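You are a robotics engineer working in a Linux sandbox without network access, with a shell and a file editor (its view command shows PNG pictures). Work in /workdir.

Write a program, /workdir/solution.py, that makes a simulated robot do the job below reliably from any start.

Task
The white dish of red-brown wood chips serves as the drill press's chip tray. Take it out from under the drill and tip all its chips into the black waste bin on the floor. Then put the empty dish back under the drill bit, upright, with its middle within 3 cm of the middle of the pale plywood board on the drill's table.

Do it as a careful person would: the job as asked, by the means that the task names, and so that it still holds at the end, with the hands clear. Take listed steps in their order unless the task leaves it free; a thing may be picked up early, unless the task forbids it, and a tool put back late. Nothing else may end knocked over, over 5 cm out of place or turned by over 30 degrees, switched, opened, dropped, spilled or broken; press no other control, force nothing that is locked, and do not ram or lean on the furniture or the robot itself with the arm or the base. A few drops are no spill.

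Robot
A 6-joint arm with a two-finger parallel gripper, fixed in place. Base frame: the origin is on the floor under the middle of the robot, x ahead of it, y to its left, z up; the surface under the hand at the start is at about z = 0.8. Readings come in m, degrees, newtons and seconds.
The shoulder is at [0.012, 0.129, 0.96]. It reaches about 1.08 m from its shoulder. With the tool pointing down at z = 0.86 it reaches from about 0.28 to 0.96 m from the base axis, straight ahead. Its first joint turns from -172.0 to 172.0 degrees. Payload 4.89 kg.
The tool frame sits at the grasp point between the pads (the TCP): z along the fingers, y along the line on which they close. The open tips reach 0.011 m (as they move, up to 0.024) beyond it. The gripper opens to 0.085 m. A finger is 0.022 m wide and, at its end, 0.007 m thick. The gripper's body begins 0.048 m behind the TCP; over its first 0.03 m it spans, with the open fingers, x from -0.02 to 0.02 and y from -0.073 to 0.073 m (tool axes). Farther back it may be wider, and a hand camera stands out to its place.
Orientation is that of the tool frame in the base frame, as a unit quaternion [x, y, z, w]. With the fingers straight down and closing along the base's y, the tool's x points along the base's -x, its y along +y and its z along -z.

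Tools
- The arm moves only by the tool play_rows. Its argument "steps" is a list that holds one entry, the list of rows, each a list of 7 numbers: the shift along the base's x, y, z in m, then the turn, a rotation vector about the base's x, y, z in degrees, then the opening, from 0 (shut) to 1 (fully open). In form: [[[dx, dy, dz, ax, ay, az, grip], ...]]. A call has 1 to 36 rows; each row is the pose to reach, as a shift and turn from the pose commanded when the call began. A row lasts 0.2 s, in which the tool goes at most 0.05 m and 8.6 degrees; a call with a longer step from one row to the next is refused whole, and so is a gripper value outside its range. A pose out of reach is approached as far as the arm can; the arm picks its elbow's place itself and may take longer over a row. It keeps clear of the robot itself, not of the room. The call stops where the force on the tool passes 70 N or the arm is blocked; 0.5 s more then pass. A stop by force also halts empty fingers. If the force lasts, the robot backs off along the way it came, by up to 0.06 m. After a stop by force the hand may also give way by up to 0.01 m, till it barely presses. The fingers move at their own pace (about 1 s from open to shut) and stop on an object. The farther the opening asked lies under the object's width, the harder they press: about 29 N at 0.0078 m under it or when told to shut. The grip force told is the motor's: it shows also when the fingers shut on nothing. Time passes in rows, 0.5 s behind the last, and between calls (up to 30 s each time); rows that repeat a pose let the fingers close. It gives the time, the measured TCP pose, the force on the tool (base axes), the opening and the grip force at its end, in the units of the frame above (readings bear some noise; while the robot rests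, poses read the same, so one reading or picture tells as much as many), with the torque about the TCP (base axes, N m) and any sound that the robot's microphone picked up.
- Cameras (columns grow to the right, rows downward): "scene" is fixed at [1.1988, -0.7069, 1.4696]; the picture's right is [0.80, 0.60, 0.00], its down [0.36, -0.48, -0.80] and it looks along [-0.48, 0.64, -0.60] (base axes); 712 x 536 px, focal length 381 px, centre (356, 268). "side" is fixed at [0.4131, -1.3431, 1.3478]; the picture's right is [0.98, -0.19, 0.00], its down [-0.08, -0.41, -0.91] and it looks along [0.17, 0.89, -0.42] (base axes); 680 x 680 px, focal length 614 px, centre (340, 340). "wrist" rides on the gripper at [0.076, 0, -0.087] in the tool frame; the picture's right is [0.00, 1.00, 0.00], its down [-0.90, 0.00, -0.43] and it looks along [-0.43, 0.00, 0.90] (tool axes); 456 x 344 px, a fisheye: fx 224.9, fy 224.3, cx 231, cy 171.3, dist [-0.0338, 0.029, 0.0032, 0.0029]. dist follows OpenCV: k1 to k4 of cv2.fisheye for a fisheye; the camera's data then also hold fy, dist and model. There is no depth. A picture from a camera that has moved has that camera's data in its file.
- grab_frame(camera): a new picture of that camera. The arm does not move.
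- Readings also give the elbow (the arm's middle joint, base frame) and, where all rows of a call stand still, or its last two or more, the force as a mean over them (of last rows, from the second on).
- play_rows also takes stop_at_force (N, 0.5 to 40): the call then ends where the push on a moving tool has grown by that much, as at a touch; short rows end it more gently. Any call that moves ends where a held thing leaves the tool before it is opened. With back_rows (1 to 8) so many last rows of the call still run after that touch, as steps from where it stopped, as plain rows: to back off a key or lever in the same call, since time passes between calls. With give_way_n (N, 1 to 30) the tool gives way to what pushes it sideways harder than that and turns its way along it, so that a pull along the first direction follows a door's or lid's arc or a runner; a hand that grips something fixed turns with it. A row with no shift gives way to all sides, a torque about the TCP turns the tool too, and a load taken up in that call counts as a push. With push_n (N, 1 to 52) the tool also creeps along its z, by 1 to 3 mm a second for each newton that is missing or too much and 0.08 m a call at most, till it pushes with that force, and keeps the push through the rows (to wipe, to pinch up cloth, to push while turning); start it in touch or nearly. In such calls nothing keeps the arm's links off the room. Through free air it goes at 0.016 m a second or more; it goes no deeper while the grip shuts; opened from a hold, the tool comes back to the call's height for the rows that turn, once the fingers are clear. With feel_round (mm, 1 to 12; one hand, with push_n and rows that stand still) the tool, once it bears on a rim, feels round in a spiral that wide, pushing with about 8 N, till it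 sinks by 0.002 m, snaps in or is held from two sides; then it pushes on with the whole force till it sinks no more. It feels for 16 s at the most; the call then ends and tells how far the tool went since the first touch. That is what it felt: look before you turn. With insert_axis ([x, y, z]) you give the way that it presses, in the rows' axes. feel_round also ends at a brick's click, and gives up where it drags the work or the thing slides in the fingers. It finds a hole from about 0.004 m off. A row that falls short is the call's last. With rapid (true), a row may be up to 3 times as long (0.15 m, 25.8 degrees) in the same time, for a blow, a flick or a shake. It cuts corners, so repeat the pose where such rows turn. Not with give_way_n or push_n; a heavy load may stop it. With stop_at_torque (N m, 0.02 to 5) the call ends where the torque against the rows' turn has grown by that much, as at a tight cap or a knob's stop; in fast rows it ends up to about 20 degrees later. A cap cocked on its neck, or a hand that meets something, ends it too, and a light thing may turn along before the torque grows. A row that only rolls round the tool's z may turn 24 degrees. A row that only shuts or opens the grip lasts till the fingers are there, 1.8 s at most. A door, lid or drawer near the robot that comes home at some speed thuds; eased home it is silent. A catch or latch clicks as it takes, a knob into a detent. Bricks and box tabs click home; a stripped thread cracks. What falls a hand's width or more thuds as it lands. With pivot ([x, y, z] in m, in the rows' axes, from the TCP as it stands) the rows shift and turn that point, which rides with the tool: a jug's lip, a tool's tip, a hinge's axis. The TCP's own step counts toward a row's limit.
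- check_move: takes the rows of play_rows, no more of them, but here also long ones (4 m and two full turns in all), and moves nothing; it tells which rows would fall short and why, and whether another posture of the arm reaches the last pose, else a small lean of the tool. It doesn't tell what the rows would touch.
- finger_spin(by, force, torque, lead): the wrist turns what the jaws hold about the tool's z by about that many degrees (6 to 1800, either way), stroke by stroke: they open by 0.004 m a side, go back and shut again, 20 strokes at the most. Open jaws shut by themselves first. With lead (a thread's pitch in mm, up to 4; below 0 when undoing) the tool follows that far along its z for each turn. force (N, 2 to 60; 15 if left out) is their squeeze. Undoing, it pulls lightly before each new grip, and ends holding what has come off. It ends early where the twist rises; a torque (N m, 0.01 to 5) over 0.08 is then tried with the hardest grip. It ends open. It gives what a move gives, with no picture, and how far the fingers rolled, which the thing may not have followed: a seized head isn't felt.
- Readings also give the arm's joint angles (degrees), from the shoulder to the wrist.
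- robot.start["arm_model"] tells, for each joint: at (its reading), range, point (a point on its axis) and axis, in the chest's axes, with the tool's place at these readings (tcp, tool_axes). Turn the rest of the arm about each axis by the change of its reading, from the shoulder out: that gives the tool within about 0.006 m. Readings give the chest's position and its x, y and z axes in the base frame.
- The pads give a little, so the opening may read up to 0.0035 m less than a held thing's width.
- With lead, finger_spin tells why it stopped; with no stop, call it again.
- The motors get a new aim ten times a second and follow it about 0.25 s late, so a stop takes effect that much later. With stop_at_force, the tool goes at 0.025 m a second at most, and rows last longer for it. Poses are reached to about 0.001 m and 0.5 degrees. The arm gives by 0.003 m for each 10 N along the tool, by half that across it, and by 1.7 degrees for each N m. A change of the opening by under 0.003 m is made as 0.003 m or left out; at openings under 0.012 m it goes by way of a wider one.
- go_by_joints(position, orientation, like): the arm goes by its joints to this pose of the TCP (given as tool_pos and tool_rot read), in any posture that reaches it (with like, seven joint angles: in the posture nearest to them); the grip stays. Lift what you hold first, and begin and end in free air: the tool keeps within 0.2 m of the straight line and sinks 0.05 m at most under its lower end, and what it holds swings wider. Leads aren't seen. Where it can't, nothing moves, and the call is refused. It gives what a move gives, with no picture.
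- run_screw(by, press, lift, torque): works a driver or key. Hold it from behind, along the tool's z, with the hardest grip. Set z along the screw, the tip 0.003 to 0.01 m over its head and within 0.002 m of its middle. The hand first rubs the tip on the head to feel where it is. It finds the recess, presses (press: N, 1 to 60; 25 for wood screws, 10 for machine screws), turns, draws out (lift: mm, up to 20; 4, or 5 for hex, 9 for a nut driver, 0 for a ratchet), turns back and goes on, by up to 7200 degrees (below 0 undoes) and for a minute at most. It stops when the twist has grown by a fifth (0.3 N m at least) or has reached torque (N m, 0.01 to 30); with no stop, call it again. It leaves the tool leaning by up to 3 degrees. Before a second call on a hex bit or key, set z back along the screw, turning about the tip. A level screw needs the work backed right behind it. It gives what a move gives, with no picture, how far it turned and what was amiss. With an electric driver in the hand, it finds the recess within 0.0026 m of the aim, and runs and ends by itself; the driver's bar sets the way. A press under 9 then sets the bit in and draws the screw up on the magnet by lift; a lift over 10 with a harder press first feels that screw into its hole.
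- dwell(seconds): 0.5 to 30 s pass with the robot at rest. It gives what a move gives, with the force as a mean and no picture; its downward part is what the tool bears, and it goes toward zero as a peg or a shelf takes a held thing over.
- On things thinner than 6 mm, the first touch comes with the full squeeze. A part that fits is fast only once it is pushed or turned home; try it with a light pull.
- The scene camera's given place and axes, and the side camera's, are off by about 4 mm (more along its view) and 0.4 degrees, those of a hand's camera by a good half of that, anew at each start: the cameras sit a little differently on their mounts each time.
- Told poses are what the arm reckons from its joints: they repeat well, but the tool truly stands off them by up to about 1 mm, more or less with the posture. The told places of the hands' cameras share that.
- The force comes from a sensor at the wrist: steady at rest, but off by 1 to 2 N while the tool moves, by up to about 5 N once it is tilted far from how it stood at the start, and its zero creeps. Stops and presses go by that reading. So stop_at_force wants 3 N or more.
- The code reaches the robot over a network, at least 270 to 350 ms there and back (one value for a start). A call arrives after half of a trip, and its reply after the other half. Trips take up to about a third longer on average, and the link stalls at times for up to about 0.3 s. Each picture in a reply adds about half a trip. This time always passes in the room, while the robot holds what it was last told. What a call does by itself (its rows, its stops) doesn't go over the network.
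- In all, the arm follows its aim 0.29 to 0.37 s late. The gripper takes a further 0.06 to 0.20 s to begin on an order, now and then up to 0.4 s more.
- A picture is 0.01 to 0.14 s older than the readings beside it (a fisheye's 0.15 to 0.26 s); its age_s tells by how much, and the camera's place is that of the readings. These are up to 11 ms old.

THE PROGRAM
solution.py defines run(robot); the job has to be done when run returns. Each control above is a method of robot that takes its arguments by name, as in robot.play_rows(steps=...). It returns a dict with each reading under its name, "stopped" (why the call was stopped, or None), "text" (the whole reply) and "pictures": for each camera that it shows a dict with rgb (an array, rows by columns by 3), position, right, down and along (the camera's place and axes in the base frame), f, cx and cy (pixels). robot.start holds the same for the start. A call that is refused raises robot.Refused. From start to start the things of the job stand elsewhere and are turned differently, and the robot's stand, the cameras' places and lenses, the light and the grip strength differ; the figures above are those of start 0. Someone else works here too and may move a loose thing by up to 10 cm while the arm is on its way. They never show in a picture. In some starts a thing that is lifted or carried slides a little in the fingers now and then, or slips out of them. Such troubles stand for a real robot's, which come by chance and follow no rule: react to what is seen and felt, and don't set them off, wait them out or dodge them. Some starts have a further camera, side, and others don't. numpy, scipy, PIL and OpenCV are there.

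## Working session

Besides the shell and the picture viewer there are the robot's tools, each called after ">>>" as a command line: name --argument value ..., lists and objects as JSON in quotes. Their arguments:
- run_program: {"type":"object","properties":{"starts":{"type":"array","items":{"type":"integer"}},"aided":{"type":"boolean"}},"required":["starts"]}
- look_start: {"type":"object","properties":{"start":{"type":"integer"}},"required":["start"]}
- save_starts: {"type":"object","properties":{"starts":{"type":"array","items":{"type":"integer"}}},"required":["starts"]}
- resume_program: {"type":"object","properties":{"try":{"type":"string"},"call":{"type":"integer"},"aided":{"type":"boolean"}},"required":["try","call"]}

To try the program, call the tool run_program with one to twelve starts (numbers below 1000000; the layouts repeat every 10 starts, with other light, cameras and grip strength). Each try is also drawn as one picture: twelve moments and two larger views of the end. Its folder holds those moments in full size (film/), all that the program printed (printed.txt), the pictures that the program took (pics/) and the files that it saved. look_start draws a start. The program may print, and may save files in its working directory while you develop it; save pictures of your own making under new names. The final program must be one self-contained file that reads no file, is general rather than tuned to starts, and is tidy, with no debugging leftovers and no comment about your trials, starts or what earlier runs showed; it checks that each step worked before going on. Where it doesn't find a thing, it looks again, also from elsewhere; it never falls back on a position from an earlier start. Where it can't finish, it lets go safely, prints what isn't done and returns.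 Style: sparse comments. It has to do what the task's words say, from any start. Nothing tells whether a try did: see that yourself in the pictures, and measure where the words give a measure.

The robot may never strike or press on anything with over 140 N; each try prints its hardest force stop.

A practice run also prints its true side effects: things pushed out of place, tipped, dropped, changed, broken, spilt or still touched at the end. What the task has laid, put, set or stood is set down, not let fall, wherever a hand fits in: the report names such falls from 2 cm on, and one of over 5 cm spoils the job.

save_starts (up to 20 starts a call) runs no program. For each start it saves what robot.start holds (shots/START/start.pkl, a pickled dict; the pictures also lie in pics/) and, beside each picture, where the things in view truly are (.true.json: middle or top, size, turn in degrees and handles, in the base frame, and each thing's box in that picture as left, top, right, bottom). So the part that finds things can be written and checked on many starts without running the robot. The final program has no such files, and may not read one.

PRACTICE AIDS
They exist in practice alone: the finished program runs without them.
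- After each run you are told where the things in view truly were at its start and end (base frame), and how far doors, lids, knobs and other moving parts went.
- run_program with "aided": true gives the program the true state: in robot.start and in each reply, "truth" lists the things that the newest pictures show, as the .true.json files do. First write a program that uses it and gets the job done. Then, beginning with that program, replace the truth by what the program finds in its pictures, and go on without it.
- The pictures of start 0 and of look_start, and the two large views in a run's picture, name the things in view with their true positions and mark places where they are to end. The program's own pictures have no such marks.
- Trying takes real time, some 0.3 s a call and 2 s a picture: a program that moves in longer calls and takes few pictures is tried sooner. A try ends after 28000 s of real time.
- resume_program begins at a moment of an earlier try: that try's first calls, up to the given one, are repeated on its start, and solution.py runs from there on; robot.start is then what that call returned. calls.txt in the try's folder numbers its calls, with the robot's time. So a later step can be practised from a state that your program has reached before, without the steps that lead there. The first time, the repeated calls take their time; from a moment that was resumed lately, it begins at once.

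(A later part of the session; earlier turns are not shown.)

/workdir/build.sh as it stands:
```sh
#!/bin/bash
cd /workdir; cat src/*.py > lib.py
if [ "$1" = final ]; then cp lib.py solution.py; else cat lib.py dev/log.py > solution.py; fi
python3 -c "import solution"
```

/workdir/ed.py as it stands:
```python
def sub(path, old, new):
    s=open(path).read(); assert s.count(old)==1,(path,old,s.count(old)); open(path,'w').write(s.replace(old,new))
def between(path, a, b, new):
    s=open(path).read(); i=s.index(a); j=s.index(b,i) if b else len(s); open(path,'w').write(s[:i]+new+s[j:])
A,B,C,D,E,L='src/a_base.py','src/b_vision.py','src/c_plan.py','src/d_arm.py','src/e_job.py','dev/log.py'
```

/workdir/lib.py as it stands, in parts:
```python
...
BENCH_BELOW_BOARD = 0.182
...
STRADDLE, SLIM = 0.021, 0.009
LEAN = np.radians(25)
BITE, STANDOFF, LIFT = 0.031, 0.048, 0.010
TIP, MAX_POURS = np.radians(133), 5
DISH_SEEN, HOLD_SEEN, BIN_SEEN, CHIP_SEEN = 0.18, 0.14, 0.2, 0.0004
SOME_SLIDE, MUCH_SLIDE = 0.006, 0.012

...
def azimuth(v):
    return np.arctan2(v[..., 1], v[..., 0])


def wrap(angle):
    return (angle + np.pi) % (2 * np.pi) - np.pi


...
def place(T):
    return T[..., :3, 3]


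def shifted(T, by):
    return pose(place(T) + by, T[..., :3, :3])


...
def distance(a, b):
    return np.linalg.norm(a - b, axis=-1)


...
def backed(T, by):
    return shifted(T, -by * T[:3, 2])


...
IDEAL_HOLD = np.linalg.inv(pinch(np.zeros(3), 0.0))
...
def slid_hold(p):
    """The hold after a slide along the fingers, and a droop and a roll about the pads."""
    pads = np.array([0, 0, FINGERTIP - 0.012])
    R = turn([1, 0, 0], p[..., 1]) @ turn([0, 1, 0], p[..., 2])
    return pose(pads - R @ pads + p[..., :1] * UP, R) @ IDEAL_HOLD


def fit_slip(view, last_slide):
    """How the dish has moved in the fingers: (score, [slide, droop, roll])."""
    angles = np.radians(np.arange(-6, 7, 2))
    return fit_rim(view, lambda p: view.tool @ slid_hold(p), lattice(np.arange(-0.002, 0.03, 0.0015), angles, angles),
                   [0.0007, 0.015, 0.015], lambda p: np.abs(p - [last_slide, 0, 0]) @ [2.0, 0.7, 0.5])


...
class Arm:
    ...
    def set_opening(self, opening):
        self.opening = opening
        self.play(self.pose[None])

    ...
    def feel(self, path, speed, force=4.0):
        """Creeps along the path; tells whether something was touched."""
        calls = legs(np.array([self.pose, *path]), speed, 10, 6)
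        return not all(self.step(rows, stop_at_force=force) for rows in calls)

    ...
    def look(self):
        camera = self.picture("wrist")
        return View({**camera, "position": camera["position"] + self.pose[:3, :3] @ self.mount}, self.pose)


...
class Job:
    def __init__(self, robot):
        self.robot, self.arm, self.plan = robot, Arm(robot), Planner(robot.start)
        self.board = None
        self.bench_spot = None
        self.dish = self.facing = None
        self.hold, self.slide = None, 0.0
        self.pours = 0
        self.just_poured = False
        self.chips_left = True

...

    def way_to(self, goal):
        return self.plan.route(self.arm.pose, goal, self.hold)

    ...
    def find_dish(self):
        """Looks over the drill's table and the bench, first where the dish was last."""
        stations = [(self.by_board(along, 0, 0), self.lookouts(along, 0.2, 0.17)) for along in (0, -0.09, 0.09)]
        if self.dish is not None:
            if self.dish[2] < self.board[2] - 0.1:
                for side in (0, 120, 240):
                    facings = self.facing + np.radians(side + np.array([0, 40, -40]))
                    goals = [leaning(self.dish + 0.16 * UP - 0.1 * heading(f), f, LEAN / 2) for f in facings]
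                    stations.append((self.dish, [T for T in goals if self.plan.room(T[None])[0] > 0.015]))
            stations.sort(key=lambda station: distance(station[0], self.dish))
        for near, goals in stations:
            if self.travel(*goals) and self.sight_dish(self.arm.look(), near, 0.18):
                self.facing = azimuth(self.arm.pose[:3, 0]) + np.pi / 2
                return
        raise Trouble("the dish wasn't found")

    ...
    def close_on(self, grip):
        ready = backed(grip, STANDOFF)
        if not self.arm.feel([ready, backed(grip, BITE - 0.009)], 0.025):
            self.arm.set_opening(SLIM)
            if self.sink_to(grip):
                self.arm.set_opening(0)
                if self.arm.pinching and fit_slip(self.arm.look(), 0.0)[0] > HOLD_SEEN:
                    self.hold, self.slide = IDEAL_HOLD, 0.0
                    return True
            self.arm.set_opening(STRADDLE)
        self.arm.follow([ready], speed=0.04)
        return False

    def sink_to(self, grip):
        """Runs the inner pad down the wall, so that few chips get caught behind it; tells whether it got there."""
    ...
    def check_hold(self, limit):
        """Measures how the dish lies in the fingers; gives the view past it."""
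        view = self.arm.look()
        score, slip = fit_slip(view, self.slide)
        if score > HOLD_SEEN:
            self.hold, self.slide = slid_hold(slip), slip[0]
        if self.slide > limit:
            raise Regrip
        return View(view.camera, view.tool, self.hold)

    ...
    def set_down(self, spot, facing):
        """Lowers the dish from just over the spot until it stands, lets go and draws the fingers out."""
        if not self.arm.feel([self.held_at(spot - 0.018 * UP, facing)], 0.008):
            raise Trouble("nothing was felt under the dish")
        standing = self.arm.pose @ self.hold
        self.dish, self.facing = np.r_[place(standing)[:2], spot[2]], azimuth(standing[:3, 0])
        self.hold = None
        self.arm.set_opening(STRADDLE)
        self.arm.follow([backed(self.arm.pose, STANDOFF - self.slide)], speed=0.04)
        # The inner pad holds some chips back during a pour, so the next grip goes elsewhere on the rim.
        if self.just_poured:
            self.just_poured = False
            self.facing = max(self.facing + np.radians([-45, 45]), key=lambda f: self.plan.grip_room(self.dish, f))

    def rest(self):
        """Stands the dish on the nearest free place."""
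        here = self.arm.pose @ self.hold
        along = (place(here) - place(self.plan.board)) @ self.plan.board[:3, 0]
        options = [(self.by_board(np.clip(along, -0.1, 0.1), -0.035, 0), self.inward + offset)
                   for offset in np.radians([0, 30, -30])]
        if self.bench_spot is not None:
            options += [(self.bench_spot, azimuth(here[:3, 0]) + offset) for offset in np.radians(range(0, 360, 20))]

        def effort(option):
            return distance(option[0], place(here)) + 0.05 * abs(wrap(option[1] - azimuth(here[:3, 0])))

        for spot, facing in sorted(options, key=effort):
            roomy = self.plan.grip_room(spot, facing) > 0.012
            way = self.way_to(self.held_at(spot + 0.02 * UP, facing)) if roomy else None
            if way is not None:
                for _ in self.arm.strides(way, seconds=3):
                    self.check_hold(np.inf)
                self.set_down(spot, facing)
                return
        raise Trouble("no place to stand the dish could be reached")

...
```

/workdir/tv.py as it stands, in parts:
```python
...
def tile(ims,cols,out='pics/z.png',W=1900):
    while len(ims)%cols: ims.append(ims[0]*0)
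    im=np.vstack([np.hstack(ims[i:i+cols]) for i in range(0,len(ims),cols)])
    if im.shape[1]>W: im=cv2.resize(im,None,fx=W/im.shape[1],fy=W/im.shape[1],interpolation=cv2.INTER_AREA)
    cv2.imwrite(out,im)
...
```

```bash
cd /workdir && cat > solution.py <<'E'
def run(robot):
    print(" | ".join(l for l in robot.start["text"].split("\n") if not l.startswith(("chest","joint","elbow","truth")))[:700])
    r=robot.grab_frame(camera="wrist")
    print([t for t in r["truth"] if t["name"] in("oil dish","plywood backer board")])
E
grep -n "call \|close_on\|fit_slip" runs/030_start201/log.txt | sed -n 1,50p | cut -c1-190
```

```text
17:close_on [12] t=23 [0.022 0.633 1.05 ]
18:      call 13 open 0.021 -> w 0.0213 F [1.7, 1.0, 0.6] T [-0.21, 0.21, 0.18] g 0 at [0.023  0.6441 1.0275] 
19:      call 14 open 0.009 -> w 0.0083 F [1.5, 1.1, 0.8] T [-0.22, 0.2, 0.17] g 0 at [0.0229 0.6441 1.0274] 
21:      call 15 open 0.009 -> w 0.0083 F [1.9, 0.1, 1.9] T [-0.13, 0.23, 0.17] g 0 at [0.0231 0.65   1.0085] STOP
22:      call 16 open 0.009 -> w 0.0083 F [2.0, 1.2, 0.6] T [-0.22, 0.26, 0.21] g 0 at [0.0231 0.6496 1.0091] 
23:      call 17 open 0.000 -> w 0.0060 F [1.5, 2.1, 1.2] T [-0.26, 0.2, 0.18] g 39 at [0.0231 0.6497 1.0093] 
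24:   [18] fit_slip 0.36 slide 4.3 [ 1.6 -1.5] est rel [ -0.4 -36.8  32. ] w 0.006 true rel [ -0.2 -36.6  28.6] tilt 0 foot 0.982 at [0.02 0.65 1.01]
26:   [21] fit_slip 0.35 slide 5.6 [ 1.7 -0.2] est rel [ -0.1 -36.8  33.2] w 0.006 true rel [  0.1 -36.2  28.9] tilt 0 foot 0.991 at [0.02 0.63 1.02]
27:   [23] fit_slip 0.35 slide 4.6 [ 1.9 -0.9] est rel [ -0.3 -36.9  32.1] w 0.006 true rel [ -0.2 -36.6  28.5] tilt 0 foot 1.032 at [0.02 0.56 1.06]
31:   [25] fit_slip 0.44 slide 6.2 [2.4 0. ] est rel [  0.  -37.   33.3] w 0.006 true rel [ -0.2 -36.5  28.7] tilt 1 foot 1.03 at [0.21 0.5  1.06]
34:   [27] fit_slip 0.36 slide 3.0 [ 0.4 -1.1] est rel [ -0.3 -36.4  31.4] w 0.006 true rel [  0.6 -36.2  28.8] tilt 3 foot 1.001 at [0.13 0.65 1.03]
37:      call 28 open 0.000 -> w 0.0060 F [0.9, 1.2, 2.8] T [-0.17, 0.17, 0.11] g 38 at [0.1299 0.6525 1.0099] STOP
38:      call 29 open 0.021 -> w 0.0208 F [1.6, 1.3, 2.7] T [-0.13, 0.18, 0.1] g 0 at [0.1299 0.6527 1.0098] 
39:      call 30 open 0.021 -> w 0.0208 F [1.0, 0.8, -0.2] T [-0.12, 0.12, 0.08] g 0 at [0.1198 0.6375 1.0507] 
43:close_on [32] t=61 [0.121 0.635 1.051]
44:      call 33 open 0.021 -> w 0.0208 F [1.5, 0.1, 0.4] T [-0.05, 0.19, 0.17] g 0 at [0.1287 0.6446 1.0274] 
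45:      call 34 open 0.009 -> w 0.0099 F [1.6, 0.3, 0.5] T [-0.08, 0.22, 0.17] g 0 at [0.1287 0.6446 1.0274] 
46:      call 35 open 0.009 -> w 0.0099 F [-0.2, -0.6, 4.2] T [-0.17, 0.18, 0.12] g 0 at [0.1321 0.6495 1.0072] 
47:      call 36 open 0.000 -> w 0.0060 F [0.0, -0.3, 6.8] T [-0.17, 0.04, 0.14] g 39 at [0.1319 0.6498 1.0083] 
48:   [37] fit_slip 0.35 slide 2.9 [ 1.8 -1.3] est rel [ -0.4 -36.8  30.5] w 0.006 true rel [  0.1 -35.9  27.3] tilt 0 foot 0.982 at [0.13 0.65 1.01]
50:   [40] fit_slip 0.37 slide 2.2 [ 0.6 -1.7] est rel [ -0.5 -36.5  30.5] w 0.006 true rel [  0.6 -36.6  27.6] tilt 0 foot 0.992 at [0.13 0.64 1.02]
51:   [42] fit_slip 0.43 slide 4.1 [ 1.6 -1.8] est rel [ -0.5 -36.8  31.8] w 0.006 true rel [  0.  -36.4  27.6] tilt 0 foot 1.032 at [0.13 0.57 1.06]
55:   [44] fit_slip 0.47 slide 4.1 [2.2 0.5] est rel [  0.1 -36.9  31.4] w 0.006 true rel [ -0.2 -35.9  27.8] tilt 1 foot 1.031 at [0.35 0.51 1.06]
56:   [46] fit_slip 0.40 slide 3.6 [2.7 0.1] est rel [  0.  -37.1  30.5] w 0.0057 true rel [  0.4 -36.3  27.3] tilt 1 foot 0.89 at [0.51 0.48 0.92]
57:   [48] fit_slip 0.40 slide 3.8 [3.1 0. ] est rel [  0.  -37.2  30.5] w 0.0057 true rel [  1.  -35.6  27.6] tilt 1 foot 0.711 at [0.65 0.44 0.74]
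59:   [50] fit_slip 0.40 slide 3.9 [3.1 0.2] est rel [  0.1 -37.2  30.6] w 0.0057 true rel [  1.4 -35.9  27.6] tilt 2 foot 0.539 at [0.79 0.37 0.57]
61:   [57] fit_slip 0.37 slide 3.0 [2.5 0.2] est rel [  0.1 -37.   30.1] w 0.006 true rel [  0.8 -35.7  28. ] tilt 2 foot 0.538 at [0.79 0.37 0.57]
64:   [59] fit_slip 0.36 slide 2.9 [2.5 0.3] est rel [  0.1 -37.   30. ] w 0.006 true rel [  0.9 -35.4  27.4] tilt 2 foot 0.786 at [0.51 0.43 0.82]
65:   [61] fit_slip 0.42 slide 2.9 [2.2 0. ] est rel [  0.  -36.9  30.2] w 0.006 true rel [  1.7 -34.9  27.6] tilt 2 foot 0.817 at [0.2  0.45 0.85]
68:      call 62 open 0.000 -> w 0.0060 F [0.3, 0.7, -1.5] T [-0.01, 0.04, -0.07] g 38 at [0.1958 0.4527 0.8294] STOP
69:      call 63 open 0.021 -> w 0.0208 F [0.3, 0.7, 0.1] T [-0.05, 0.04, -0.08] g 0 at [0.1959 0.4528 0.8295] 
70:      call 64 open 0.021 -> w 0.0208 F [-0.2, 0.0, -0.7] T [0.01, -0.04, -0.06] g 0 at [0.193  0.4696 0.8711] 
74:close_on [68] t=148 [0.237 0.457 0.868]
75:      call 69 open 0.021 -> w 0.0208 F [1.2, 0.7, 0.0] T [-0.08, 0.14, -0.1] g 0 at [0.2306 0.4476 0.8447] 
76:      call 70 open 0.009 -> w 0.0099 F [1.1, 0.7, -0.3] T [-0.08, 0.15, -0.1] g 0 at [0.2306 0.4476 0.8447] 
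78:      call 71 open 0.009 -> w 0.0099 F [0.5, 1.5, -0.9] T [-0.23, 0.09, -0.04] g 0 at [0.2304 0.4454 0.834 ] STOP
79:      call 72 open 0.009 -> w 0.0099 F [0.9, 1.4, -0.3] T [-0.18, 0.11, -0.06] g 0 at [0.2309 0.4462 0.8357] 
80:      call 73 open 0.009 -> w 0.0096 F [0.2, 0.0, 1.4] T [-0.1, 0.12, -0.08] g 0 at [0.2263 0.4412 0.826 ] 
81:      call 74 open 0.000 -> w 0.0060 F [-0.6, 1.8, 4.5] T [-0.45, 0.03, -0.03] g 39 at [0.2261 0.4414 0.8266] 
82:   [75] fit_slip 0.44 slide -0.3 [ 0.  -1.1] est rel [ -0.3 -36.3  28.4] w 0.006 true rel [  0. -35.  27.] tilt 0 foot 0.8 at [0.23 0.44 0.83]
84:   [78] fit_slip 0.44 slide 0.7 [ 0.  -0.5] est rel [ -0.1 -36.3  29.4] w 0.006 true rel [  0.2 -35.6  28.2] tilt 1 foot 0.849 at [0.23 0.44 0.88]
88:   [80] fit_slip 0.36 slide -1.0 [-0.2 -0.2] est rel [ -0.1 -36.3  27.9] w 0.0057 true rel [ -1.2 -35.7  27.5] tilt 0 foot 0.832 at [0.44 0.41 0.86]
89:   [82] fit_slip 0.41 slide -0.9 [ 0.  -0.6] est rel [ -0.2 -36.3  27.8] w 0.0057 true rel [ -1.  -35.8  28. ] tilt 0 foot 0.681 at [0.62 0.41 0.71]
92:   [84] fit_slip 0.39 slide 0.1 [ 0.  -1.1] est rel [ -0.3 -36.3  28.7] w 0.0057 true rel [ -0.5 -35.6  28.4] tilt 0 foot 0.659 at [0.7  0.34 0.69]
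95:   [86] fit_slip 0.28 slide -1.4 [ 0.  -0.1] est rel [ -0.  -36.3  27.3] w 0.0057 true rel [ -1.3 -35.4  27.3] tilt 1 foot 0.597 at [0.74 0.36 0.62]
97:   [88] fit_slip 0.40 slide -1.7 [ 0.  -0.4] est rel [ -0.1 -36.3  27. ] w 0.0057 true rel [ -1.1 -35.8  27.7] tilt 0 foot 0.538 at [0.79 0.36 0.57]
99:   [97] fit_slip 0.42 slide -0.8 [ 0.  -0.6] est rel [ -0.2 -36.3  27.9] w 0.0057 true rel [ -1.5 -35.4  28.4] tilt 0 foot 0.537 at [0.79 0.36 0.56]
103:   [99] fit_slip 0.39 slide -1.1 [0. 0.] est rel [  0.  -36.3  27.6] w 0.0057 true rel [ -1.6 -35.7  28.4] tilt 1 foot 0.785 at [0.51 0.43 0.81]
104:   [101] fit_slip 0.42 slide -1.7 [ 0.  -0.4] est rel [ -0.1 -36.3  27. ] w 0.0057 true rel [ -1.1 -35.3  27.8] tilt 0 foot 0.817 at [0.2  0.45 0.84]
107:      call 102 open 0.000 -> w 0.0057 F [-0.3, 0.6, 1.2] T [0.05, -0.01, -0.03] g 39 at [0.1949 0.4512 0.8269] STOP
```

>>> resume_program --try "029_start201" --call 52 --aided true

```text
start 201: the program ran to its end; ended at 99 s after 1 calls; force stops 0; side effects: backer board is still touched; picture: runs/031_start201/film.png
truly, at the start (base frame, m): oil dish middle [0.021, 0.698, 0.999], turned 0.0 degrees; waste bin middle [0.836, 0.269, 0.175], turned -111.0 degrees; plywood backer board top [0.05, 0.726, 0.982], turned 0.0 degrees; drill press switch middle [0.043, 0.667, 1.332], turned to -25.0 degrees (shut -25.0, open 25.0); quill lock lever middle [-0.026, 0.739, 1.28], turned to 70.0 degrees (shut 0.0, open 70.0); drill quill middle [0.05, 0.75, 1.289], slid to 0.0 (shut 0.0, open 0.06); drill chuck middle [0.05, 0.75, 1.181], turned to 0.0 degrees (shut 0.0, open 360.0); plywood board middle [0.051, 0.726, 0.978], turned 0.0 degrees; grip mat middle [0.065, 0.735, 0.972],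 its own corners [[-0.14, 0.602, 0.972], [0.261, 0.602, 0.972], [0.273, 0.81, 0.972], [-0.14, 0.9, 0.972]], 100% lying open; feed handle middle [0.156, 0.8, 1.327], turned to 0.0 degrees (shut 0.0, open 170.0); drill press table middle [0.056, 0.745, 0.954], slid to 0.0 (shut 0.0, open 0.04)
truly, at the end (base frame, m): oil dish middle [0.15, 0.69, 0.999], turned -43.0 degrees; waste bin middle [0.836, 0.269, 0.175], turned -111.0 degrees; plywood backer board top [0.056, 0.74, 0.982], turned -1.0 degrees; plywood board middle [0.058, 0.74, 0.978], turned -1.0 degrees; grip mat middle [0.066, 0.735, 0.972], its own corners [[-0.139, 0.602, 0.972], [0.262, 0.603, 0.972], [0.273, 0.812, 0.972], [-0.14, 0.9, 0.972]], 100% lying open; drill press table middle [0.056, 0.745, 0.954], slid to 0.0 (shut 0.0, open 0.04); drill chuck middle [0.05, 0.75, 1.181], turned to 0.0 degrees (shut 0.0, open 360.0); drill quill middle [0.05, 0.75, 1.289], slid to 0.0 (shut 0.0, open 0.06); support roller middle [0.435, 0.728, 0.962], turned to -0.0 degrees (shut 0.0, open 360.0); quill lock lever middle [-0.026, 0.739, 1.28], turned to 70.0 degrees (shut 0.0, open 70.0); table crank middle [0.173, 0.955, 0.898], turned to 0.1 degrees (shut 0.0, open 1800.0); drill press switch middle [0.043, 0.667, 1.332], turned to -25.0 degrees (shut -25.0, open 25.0); feed handle middle [0.156, 0.8, 1.327], turned to -0.0 degrees (shut 0.0, open 170.0)
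truly, parts that move: drill press switch turns from -25 (shut) to 25 (open) degrees: -25 at the start, -25 to -25 on the way, -25 at the end; quill lock lever turns from 0 (shut) to 70 (open) degrees: 70 at the start, 70 to 70 on the way, 70 at the end; drill quill slides from 0 (shut) to 60 (open) mm: 0 at the start, 0 to 0 on the way, 0 at the end; drill chuck turns from 0 (shut) to 360 (open) degrees: 0 at the start, 0 to 0 on the way, 0 at the end; feed handle turns from 0 (shut) to 170 (open) degrees: 0 at the start, 0 to 0 on the way, -0 at the end; drill press table slides from 0 (shut) to 40 (open) mm: 0 at the start, 0 to 0 on the way, 0 at the end; table crank turns from 0 (shut) to 1800 (open) degrees: 0 at the start, 0 to 0.1 on the way, 0.1 at the end; support roller turns from 0 (shut) to 360 (open) degrees: -0 at the start, -0 to -0 on the way, -0 at the end
time_s: 98.0 | tool_pos: [0.1283, 0.6507, 1.0079] | tool_rot: [0.943, -0.251, 0.054, -0.211] | contact_force: [1.7, 0.7, 1.6] | wrist_torque: [-0.13, 0.26, 0.15] | width: 0.0099 | grasp_force: 0.2 | stopped in row 15: the force on the tool changed by as much as was asked; the commanded pose now lies on the row's line, as far along as the tool got
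[{'name': 'oil dish', 'centre': [0.15, 0.69, 1.0], 'size': [0.1, 0.098, 0.034], 'yaw': -43.0, 'tilt': 0, 'foot_top_z': [0.982, 1.017]}, {'name': 'plywood backer board', 'top': [0.056, 0.74, 0.982], 'size': [0.3, 0.16], 'yaw': -1.0}]
```

>>> resume_program --try "029_start201" --call 54 --aided true

```text
start 201: the program ran to its end; ended at 102 s after 1 calls; force stops 0; side effects: oil dish is still touched; picture: runs/032_start201/film.png
truly, at the start (base frame, m): oil dish middle [0.021, 0.698, 0.999], turned 0.0 degrees; waste bin middle [0.836, 0.269, 0.175], turned -111.0 degrees; plywood backer board top [0.05, 0.726, 0.982], turned 0.0 degrees; drill press switch middle [0.043, 0.667, 1.332], turned to -25.0 degrees (shut -25.0, open 25.0); quill lock lever middle [-0.026, 0.739, 1.28], turned to 70.0 degrees (shut 0.0, open 70.0); drill quill middle [0.05, 0.75, 1.289], slid to 0.0 (shut 0.0, open 0.06); drill chuck middle [0.05, 0.75, 1.181], turned to 0.0 degrees (shut 0.0, open 360.0); plywood board middle [0.051, 0.726, 0.978], turned 0.0 degrees; grip mat middle [0.065, 0.735, 0.972], its own corners [[-0.14, 0.602, 0.972], [0.261, 0.602, 0.972], [0.273, 0.81, 0.972], [-0.14, 0.9, 0.972]], 100% lying open; feed handle middle [0.156, 0.8, 1.327], turned to 0.0 degrees (shut 0.0, open 170.0); drill press table middle [0.056, 0.745, 0.954], slid to 0.0 (shut 0.0, open 0.04)
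truly, at the end (base frame, m): oil dish middle [0.15, 0.689, 0.999], turned -45.0 degrees; waste bin middle [0.836, 0.269, 0.175], turned -111.0 degrees; plywood backer board top [0.056, 0.74, 0.982], turned -1.0 degrees; plywood board middle [0.058, 0.739, 0.978], turned -1.0 degrees; grip mat middle [0.066, 0.735, 0.972], its own corners [[-0.139, 0.602, 0.972], [0.262, 0.603, 0.972], [0.273, 0.812, 0.972], [-0.14, 0.9, 0.972]], 100% lying open; drill press table middle [0.056, 0.745, 0.954], slid to 0.0 (shut 0.0, open 0.04); drill chuck middle [0.05, 0.75, 1.181], turned to 0.0 degrees (shut 0.0, open 360.0); drill quill middle [0.05, 0.75, 1.289], slid to 0.0 (shut 0.0, open 0.06); support roller middle [0.435, 0.728, 0.962], turned to -0.0 degrees (shut 0.0, open 360.0); quill lock lever middle [-0.026, 0.739, 1.28], turned to 70.0 degrees (shut 0.0, open 70.0); table crank middle [0.173, 0.955, 0.898], turned to 0.1 degrees (shut 0.0, open 1800.0); drill press switch middle [0.043, 0.667, 1.332], turned to -25.0 degrees (shut -25.0, open 25.0); feed handle middle [0.156, 0.8, 1.327], turned to -0.0 degrees (shut 0.0, open 170.0)
truly, parts that move: drill press switch turns from -25 (shut) to 25 (open) degrees: -25 at the start, -25 to -25 on the way, -25 at the end; quill lock lever turns from 0 (shut) to 70 (open) degrees: 70 at the start, 70 to 70 on the way, 70 at the end; drill quill slides from 0 (shut) to 60 (open) mm: 0 at the start, 0 to 0 on the way, 0 at the end; drill chuck turns from 0 (shut) to 360 (open) degrees: 0 at the start, 0 to 0 on the way, 0 at the end; feed handle turns from 0 (shut) to 170 (open) degrees: 0 at the start, 0 to 0 on the way, -0 at the end; drill press table slides from 0 (shut) to 40 (open) mm: 0 at the start, 0 to 0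 on the way, 0 at the end; support roller turns from 0 (shut) to 360 (open) degrees: -0 at the start, -0 to -0 on the way, -0 at the end; table crank turns from 0 (shut) to 1800 (open) degrees: 0.1 at the start, 0.1 to 0.1 on the way, 0.1 at the end
time_s: 101.0 | tool_pos: [0.1287, 0.6494, 1.0083] | tool_rot: [0.943, -0.251, 0.054, -0.21] | contact_force: [1.0, 0.5, 0.5] | mean force: [0.89, 0.48, 0.54] | wrist_torque: [-0.09, 0.12, 0.14] | width: 0.006 | grasp_force: 39.0
[{'name': 'oil dish', 'centre': [0.15, 0.689, 0.999], 'size': [0.1, 0.098, 0.034], 'yaw': -45.0, 'tilt': 0, 'foot_top_z': [0.982, 1.016]}, {'name': 'plywood backer board', 'top': [0.056, 0.74, 0.982], 'size': [0.3, 0.16], 'yaw': -1.0}]
```

```bash
cd /workdir && python3 - <<'E'
from tv import *
fs=['runs/029_start201/pics/062_wrist.png']+[sorted(glob.glob(f'runs/{r}_start201/pics/*wrist.png'))[-1] for r in('031','032')]+['runs/029_start201/pics/069_wrist.png']
print(fs)
tile([cv2.resize(cv2.imread(f),None,fx=2,fy=2,interpolation=cv2.INTER_CUBIC) for f in fs],2)
E
```

```text
['runs/029_start201/pics/062_wrist.png', 'runs/031_start201/pics/069_wrist.png', 'runs/032_start201/pics/072_wrist.png', 'runs/029_start201/pics/069_wrist.png']
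```

View /workdir/pics/z.png

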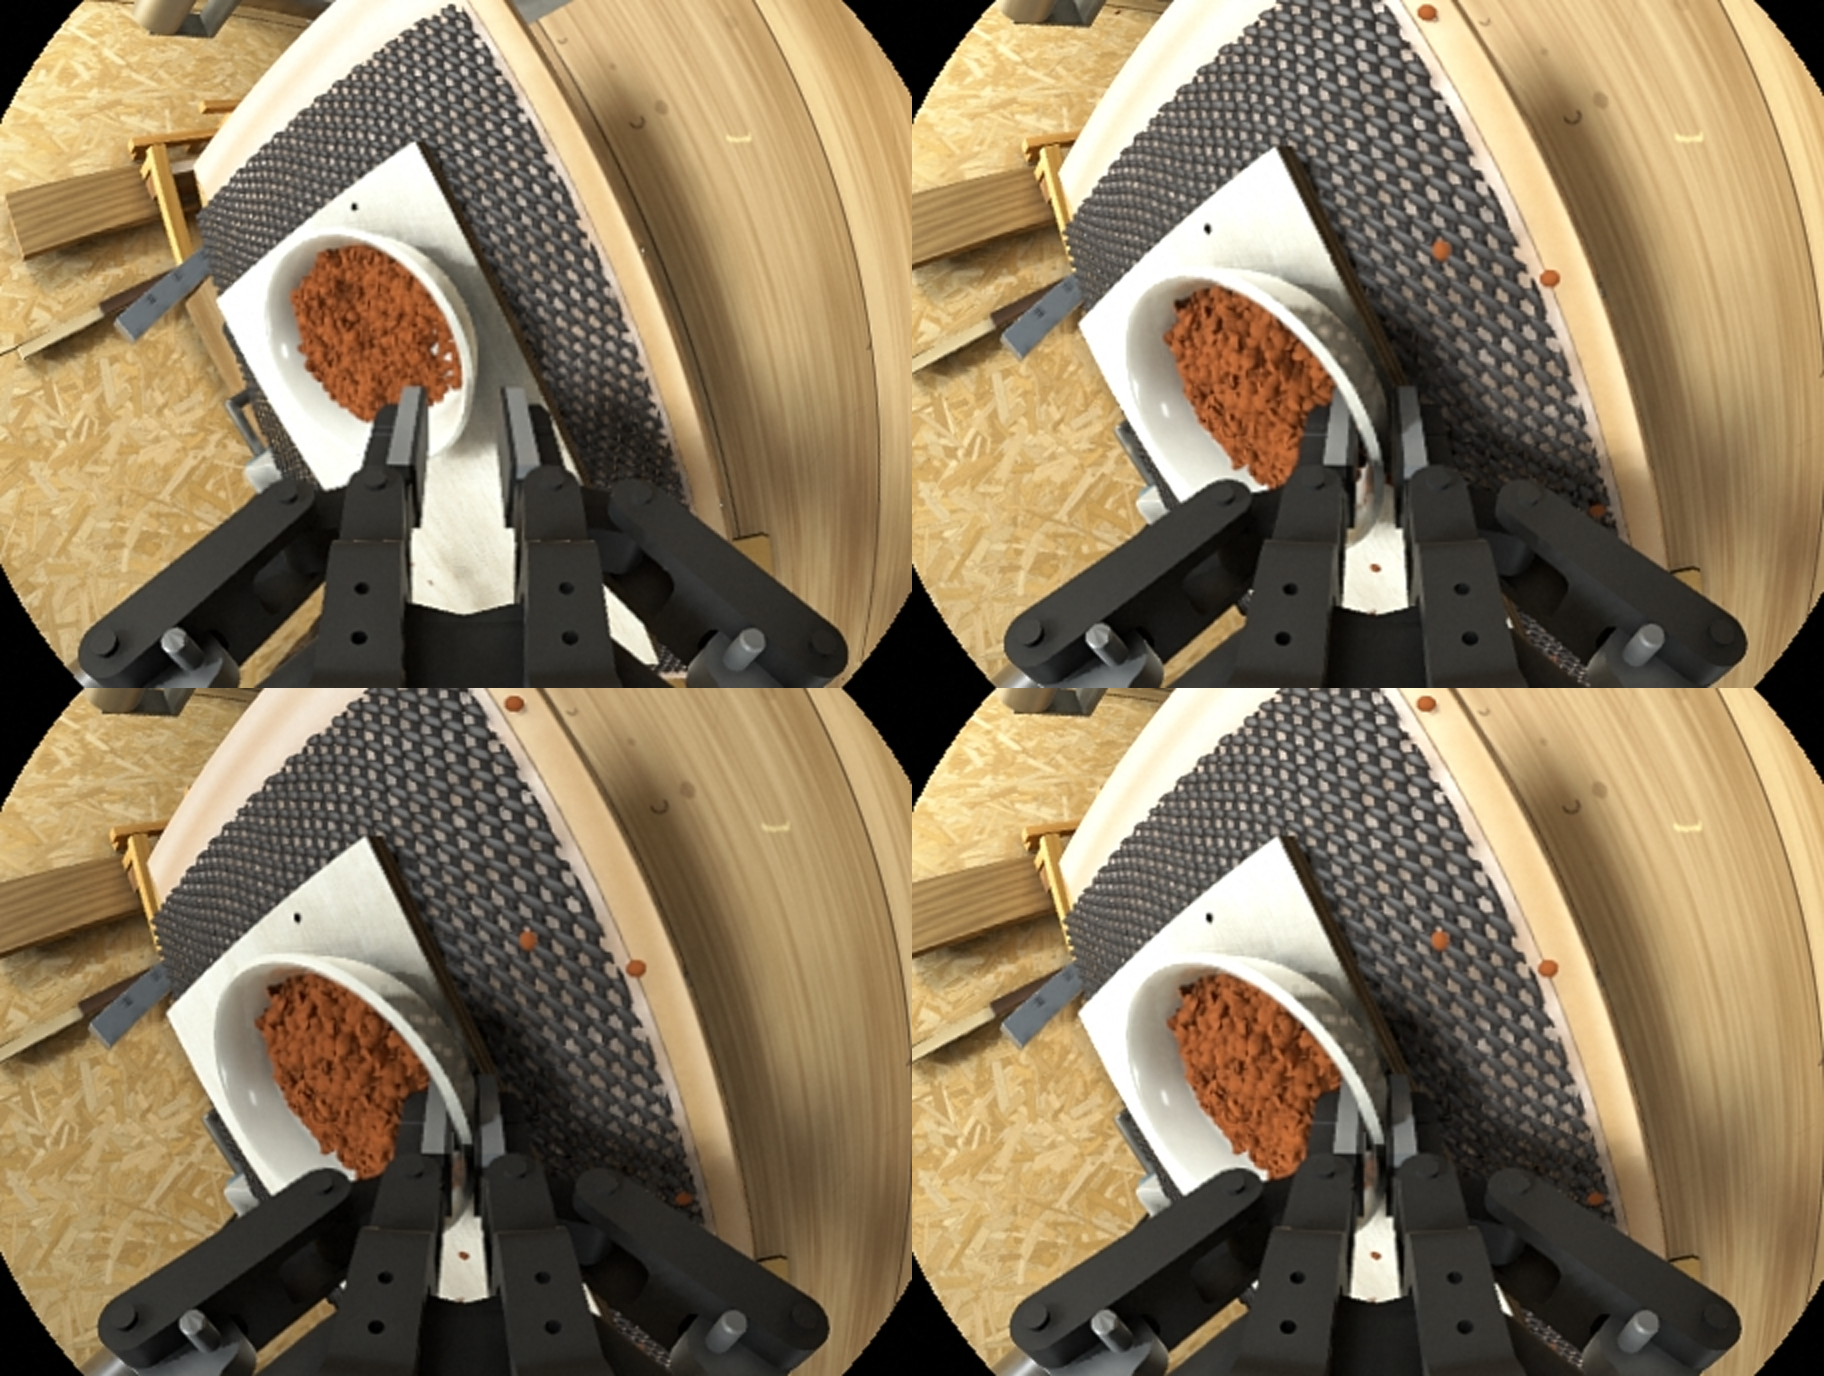

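```bash
cd /workdir && ./build.sh final && cat >> solution.py <<'E'
def run(robot):
    arm=Arm.__new__(Arm);arm.robot=robot;arm.last=robot.start;arm.opening=SLIM
    T=arm.pose;print(place(T))
    T=shifted(T,0.003*T[:3,1])
    for d in (0.001,0.008,0.012,0.015,0.017,0.019,0.020,0.021,0.022,0.023):
        t=arm.feel([backed(T,-d)],0.012,force=5.0)
        L=arm.last;r=robot.grab_frame(camera="wrist")
        tr={t["name"]:t for t in r["truth"]}
        print(d,t,L["tool_pos"],L["contact_force"],tr["oil dish"]["centre"],tr["oil dish"]["tilt"],tr["oil dish"]["yaw"],tr["plywood backer board"]["top"])
E
```

```text
(no output)
```

>>> resume_program --try "029_start201" --call 51 --aided true

```text
start 201: the program ran to its end; ended at 114 s after 20 calls; force stops 0; side effects: backer board is still touched; oil dish is still touched; picture: runs/033_start201/film.png
truly, at the start (base frame, m): oil dish middle [0.021, 0.698, 0.999], turned 0.0 degrees; waste bin middle [0.836, 0.269, 0.175], turned -111.0 degrees; plywood backer board top [0.05, 0.726, 0.982], turned 0.0 degrees; drill press switch middle [0.043, 0.667, 1.332], turned to -25.0 degrees (shut -25.0, open 25.0); quill lock lever middle [-0.026, 0.739, 1.28], turned to 70.0 degrees (shut 0.0, open 70.0); drill quill middle [0.05, 0.75, 1.289], slid to 0.0 (shut 0.0, open 0.06); drill chuck middle [0.05, 0.75, 1.181], turned to 0.0 degrees (shut 0.0, open 360.0); plywood board middle [0.051, 0.726, 0.978], turned 0.0 degrees; grip mat middle [0.065, 0.735, 0.972], its own corners [[-0.14, 0.602, 0.972], [0.261, 0.602, 0.972], [0.273, 0.81, 0.972], [-0.14, 0.9, 0.972]], 100% lying open; feed handle middle [0.156, 0.8, 1.327], turned to 0.0 degrees (shut 0.0, open 170.0); drill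 press table middle [0.056, 0.745, 0.954], slid to 0.0 (shut 0.0, open 0.04)
truly, at the end (base frame, m): oil dish middle [0.151, 0.69, 0.997], turned -47.0 degrees; waste bin middle [0.836, 0.269, 0.175], turned -111.0 degrees; plywood backer board top [0.053, 0.731, 0.982], turned 0.0 degrees; plywood board middle [0.054, 0.731, 0.978], turned 0.0 degrees; grip mat middle [0.065, 0.735, 0.972], its own corners [[-0.14, 0.602, 0.972], [0.261, 0.603, 0.972], [0.273, 0.811, 0.972], [-0.14, 0.9, 0.972]], 100% lying open; drill press table middle [0.056, 0.745, 0.954], slid to 0.0 (shut 0.0, open 0.04); drill chuck middle [0.05, 0.75, 1.181], turned to 0.0 degrees (shut 0.0, open 360.0); drill quill middle [0.05, 0.75, 1.289], slid to 0.0 (shut 0.0, open 0.06); support roller middle [0.435, 0.728, 0.962], turned to -0.0 degrees (shut 0.0, open 360.0); table crank middle [0.173, 0.955, 0.898], turned to 0.1 degrees (shut 0.0, open 1800.0); quill lock lever middle [-0.026, 0.739, 1.28], turned to 70.0 degrees (shut 0.0, open 70.0); drill press switch middle [0.043, 0.667, 1.332], turned to -25.0 degrees (shut -25.0, open 25.0); feed handle middle [0.156, 0.8, 1.327], turned to 0.0 degrees (shut 0.0, open 170.0)
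truly, parts that move: drill press switch turns from -25 (shut) to 25 (open) degrees: -25 at the start, -25 to -25 on the way, -25 at the end; quill lock lever turns from 0 (shut) to 70 (open) degrees: 70 at the start, 70 to 70 on the way, 70 at the end; drill quill slides from 0 (shut) to 60 (open) mm: 0 at the start, 0 to 0 on the way, 0 at the end; drill chuck turns from 0 (shut) to 360 (open) degrees: 0 at the start, 0 to 0 on the way, 0 at the end; feed handle turns from 0 (shut) to 170 (open) degrees: 0 at the start, 0 to 0 on the way, 0 at the end; drill press table slides from 0 (shut) to 40 (open) mm: 0 at the start, 0 to 0 on the way, 0 at the end; table crank turns from 0 (shut) to 1800 (open) degrees: 0 at the start, 0 to 0.1 on the way, 0.1 at the end; support roller turns from 0 (shut) to 360 (open) degrees: -0 at the start, -0 to -0 on the way, -0 at the end
[0.1259 0.6452 1.027 ]
0.001 False [0.1247, 0.6434, 1.0251] [1.8, 0.8, 1.1] [0.151, 0.691, 0.999] 0 -47.0 [0.052, 0.729, 0.982]
0.008 False [0.1261, 0.6452, 1.0182] [1.2, 1.0, 2.0] [0.151, 0.691, 0.998] 0 -47.0 [0.052, 0.729, 0.982]
0.012 False [0.1271, 0.6479, 1.0148] [0.3, 1.3, 1.1] [0.151, 0.691, 0.999] 0 -47.0 [0.052, 0.729, 0.982]
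0.015 False [0.1282, 0.6483, 1.0118] [1.2, 0.7, 1.1] [0.151, 0.691, 0.999] 0 -47.0 [0.052, 0.729, 0.982]
0.017 False [0.1283, 0.6484, 1.0108] [1.3, 0.4, 1.5] [0.151, 0.691, 0.999] 0 -47.0 [0.052, 0.729, 0.982]
0.019 False [0.1278, 0.6502, 1.0083] [1.4, 1.3, 1.5] [0.151, 0.691, 0.998] 0 -47.0 [0.052, 0.729, 0.982]
0.02 False [0.1288, 0.6502, 1.0074] [0.5, -0.2, 0.9] [0.151, 0.69, 0.999] 0 -47.0 [0.053, 0.731, 0.982]
0.021 False [0.1289, 0.6499, 1.0083] [0.5, -0.7, 4.1] [0.15, 0.69, 0.999] 0 -47.0 [0.053, 0.731, 0.982]
0.022 False [0.1291, 0.6504, 1.0069] [0.4, -3.2, 6.5] [0.151, 0.69, 0.998] 1 -47.0 [0.053, 0.731, 0.982]
0.023 False [0.1292, 0.6506, 1.006] [-0.5, -4.5, 8.6] [0.151, 0.69, 0.997] 1 -47.0 [0.053, 0.731, 0.982]
```

>>> resume_program --try "029_start201" --call 35 --aided true

```text
start 201: the program ran to its end; ended at 85 s after 20 calls; force stops 0; side effects: none; picture: runs/034_start201/film.png
truly, at the start (base frame, m): oil dish middle [0.021, 0.698, 0.999], turned 0.0 degrees; waste bin middle [0.836, 0.269, 0.175], turned -111.0 degrees; plywood backer board top [0.05, 0.726, 0.982], turned 0.0 degrees; drill press switch middle [0.043, 0.667, 1.332], turned to -25.0 degrees (shut -25.0, open 25.0); quill lock lever middle [-0.026, 0.739, 1.28], turned to 70.0 degrees (shut 0.0, open 70.0); drill quill middle [0.05, 0.75, 1.289], slid to 0.0 (shut 0.0, open 0.06); drill chuck middle [0.05, 0.75, 1.181], turned to 0.0 degrees (shut 0.0, open 360.0); plywood board middle [0.051, 0.726, 0.978], turned 0.0 degrees; grip mat middle [0.065, 0.735, 0.972], its own corners [[-0.14, 0.602, 0.972], [0.261, 0.602, 0.972], [0.273, 0.81, 0.972], [-0.14, 0.9, 0.972]], 100% lying open; feed handle middle [0.156, 0.8, 1.327], turned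 to 0.0 degrees (shut 0.0, open 170.0); drill press table middle [0.056, 0.745, 0.954], slid to 0.0 (shut 0.0, open 0.04)
truly, at the end (base frame, m): oil dish middle [0.157, 0.692, 0.999], turned -41.0 degrees; waste bin middle [0.836, 0.269, 0.175], turned -111.0 degrees; plywood backer board top [0.056, 0.738, 0.982], turned -3.0 degrees; plywood board middle [0.058, 0.737, 0.978], turned -3.0 degrees; grip mat middle [0.066, 0.735, 0.972], its own corners [[-0.137, 0.6, 0.972], [0.262, 0.605, 0.972], [0.273, 0.813, 0.972], [-0.141, 0.898, 0.972]], 100% lying open; drill press table middle [0.056, 0.745, 0.954], slid to 0.0 (shut 0.0, open 0.04); drill chuck middle [0.05, 0.75, 1.181], turned to -0.0 degrees (shut 0.0, open 360.0); drill quill middle [0.05, 0.75, 1.289], slid to 0.0 (shut 0.0, open 0.06); support roller middle [0.435, 0.728, 0.962], turned to -0.0 degrees (shut 0.0, open 360.0); table crank middle [0.173, 0.955, 0.898], turned to 0.1 degrees (shut 0.0, open 1800.0); quill lock lever middle [-0.026, 0.739, 1.28], turned to 70.0 degrees (shut 0.0, open 70.0); drill press switch middle [0.043, 0.667, 1.332], turned to -25.0 degrees (shut -25.0, open 25.0); feed handle middle [0.156, 0.8, 1.327], turned to -0.0 degrees (shut 0.0, open 170.0)
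truly, parts that move: drill press switch turns from -25 (shut) to 25 (open) degrees: -25 at the start, -25 to -25 on the way, -25 at the end; quill lock lever turns from 0 (shut) to 70 (open) degrees: 70 at the start, 70 to 70 on the way, 70 at the end; drill quill slides from 0 (shut) to 60 (open) mm: 0 at the start, 0 to 0 on the way, 0 at the end; drill chuck turns from 0 (shut) to 360 (open) degrees: 0 at the start, 0 to 0 on the way, -0 at the end; feed handle turns from 0 (shut) to 170 (open) degrees: 0 at the start, 0 to 0 on the way, -0 at the end; drill press table slides from 0 (shut) to 40 (open) mm: 0 at the start, 0 to 0 on the way, 0 at the end; table crank turns from 0 (shut) to 1800 (open) degrees: 0 at the start, 0 to 0.1 on the way, 0.1 at the end; support roller turns from 0 (shut) to 360 (open) degrees: -0 at the start, -0 to -0 on the way, -0 at the end
[0.1326 0.6466 1.0275]
0.001 False [0.1316, 0.6444, 1.0259] [1.7, 1.6, 2.2] [0.156, 0.692, 0.999] 0 -40.0 [0.051, 0.726, 0.982]
0.008 False [0.1326, 0.647, 1.0188] [1.9, 1.3, 2.3] [0.156, 0.692, 0.999] 0 -40.0 [0.051, 0.726, 0.982]
0.012 False [0.1333, 0.6486, 1.0153] [1.0, 1.3, 2.2] [0.156, 0.692, 0.999] 0 -40.0 [0.051, 0.727, 0.982]
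0.015 False [0.1347, 0.6503, 1.0119] [1.6, 0.1, 1.5] [0.156, 0.692, 0.999] 0 -40.0 [0.051, 0.727, 0.982]
0.017 False [0.1348, 0.6502, 1.0114] [1.1, 0.1, 1.5] [0.156, 0.692, 0.999] 0 -40.0 [0.051, 0.727, 0.982]
0.019 False [0.135, 0.6513, 1.0086] [0.8, -0.1, 1.0] [0.156, 0.692, 0.999] 0 -40.0 [0.051, 0.727, 0.982]
0.02 False [0.1359, 0.6517, 1.008] [1.5, 0.7, 0.7] [0.156, 0.692, 0.999] 0 -40.0 [0.051, 0.727, 0.982]
0.021 False [0.1357, 0.6516, 1.0075] [1.4, 0.7, 1.4] [0.156, 0.692, 0.998] 0 -40.0 [0.051, 0.727, 0.982]
0.022 True [0.1356, 0.6512, 1.0091] [0.4, 0.6, 3.8] [0.156, 0.692, 0.999] 0 -41.0 [0.051, 0.727, 0.982]
0.023 True [0.1358, 0.6515, 1.0091] [0.3, 1.1, 1.9] [0.157, 0.692, 0.999] 0 -41.0 [0.056, 0.738, 0.982]
```

```bash
cd /workdir && grep -h "fit_board" runs/02[0-8]*/log.txt runs/030*/log.txt runs/01[4-9]*/log.txt | grep -o "err \[.*\]" | awk '{gsub(/[\[\]]/," ");print $NF}' | sort -n | uniq -c | tr '\n' ';'; python3 - <<'E'
from ed import *
sub(A,"BITE, STANDOFF, LIFT = 0.031, 0.048, 0.010","BITE, OFF_BOARD, STANDOFF, LIFT = 0.031, 0.003, 0.048, 0.010")
sub(A,"SOME_SLIDE, MUCH_SLIDE = 0.006, 0.012","SOME_SLIDE, MUCH_SLIDE = 0.005, 0.011")
sub(E,"        self.hold, self.slide = None, 0.0\n","        self.hold = None\n        self.slide = self.first_slide = 0.0\n")
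sub(E,"    def way_to(self, goal):","""    def on_bench(self, spot):
        return spot[2] < self.board[2] - BENCH_BELOW_BOARD / 2

    def way_to(self, goal):""")
sub(E,"            if self.dish[2] < self.board[2] - 0.1:","            if self.on_bench(self.dish):")
sub(E,"""            if self.sink_to(grip):
                self.arm.set_opening(0)
                if self.arm.pinching and fit_slip(self.arm.look(), 0.0)[0] > HOLD_SEEN:
                    self.hold, self.slide = IDEAL_HOLD, 0.0
                    return True
""","""            # The board lies loose on its mat, so the outer fingertip must not reach it.
            if self.sink_to(grip if self.on_bench(self.dish) else backed(grip, OFF_BOARD)):
                self.arm.set_opening(0)
                score, slip = fit_slip(self.arm.look(), 0.0)
                if self.arm.pinching and score > HOLD_SEEN:
                    self.hold, self.slide, self.first_slide = slid_hold(slip), slip[0], np.clip(slip[0], 0, 0.007)
                    return True
""")
sub(E,"        if self.slide > limit:","        if self.slide - self.first_slide > limit:")
sub(E,'"""Stands the dish on the nearest free place."""','"""Stands the dish on the bench, or on the board if that is much nearer."""')
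sub(E,"np.clip(along, -0.1, 0.1), -0.035, 0)","np.clip(along, -0.07, 0.07), -0.035, 0)")
sub(E,"""            return distance(option[0], place(here)) + 0.05 * abs(wrap(option[1] - azimuth(here[:3, 0])))
""","""            spot, facing = option
            turning = abs(wrap(facing - azimuth(here[:3, 0])))
            return distance(spot, place(here)) + 0.05 * turning - 0.12 * self.on_bench(spot)
""")
E
./build.sh; awk 'length>120' lib.py
```

```text
      1 -3.8;      5 -3.4;      1 -2.9;      3 -2.8;      3 -2.7;      5 -2.6;      8 -2.2;      3 -1.8;      1 -1.6;      3 -1.4;      2 -1.3;      1 -1.;     10 -0.8;      1 -0.7;      5 -0.6;      1 -0.5;      1 -0.3;      2 -0.2;      5 -0.1;      6 -0.;      4 0.;      1 0.1;      4 0.2;      1 0.4;      1 0.7;      5 1.2;      1 1.4;      5 1.7;      1 2.1;
```

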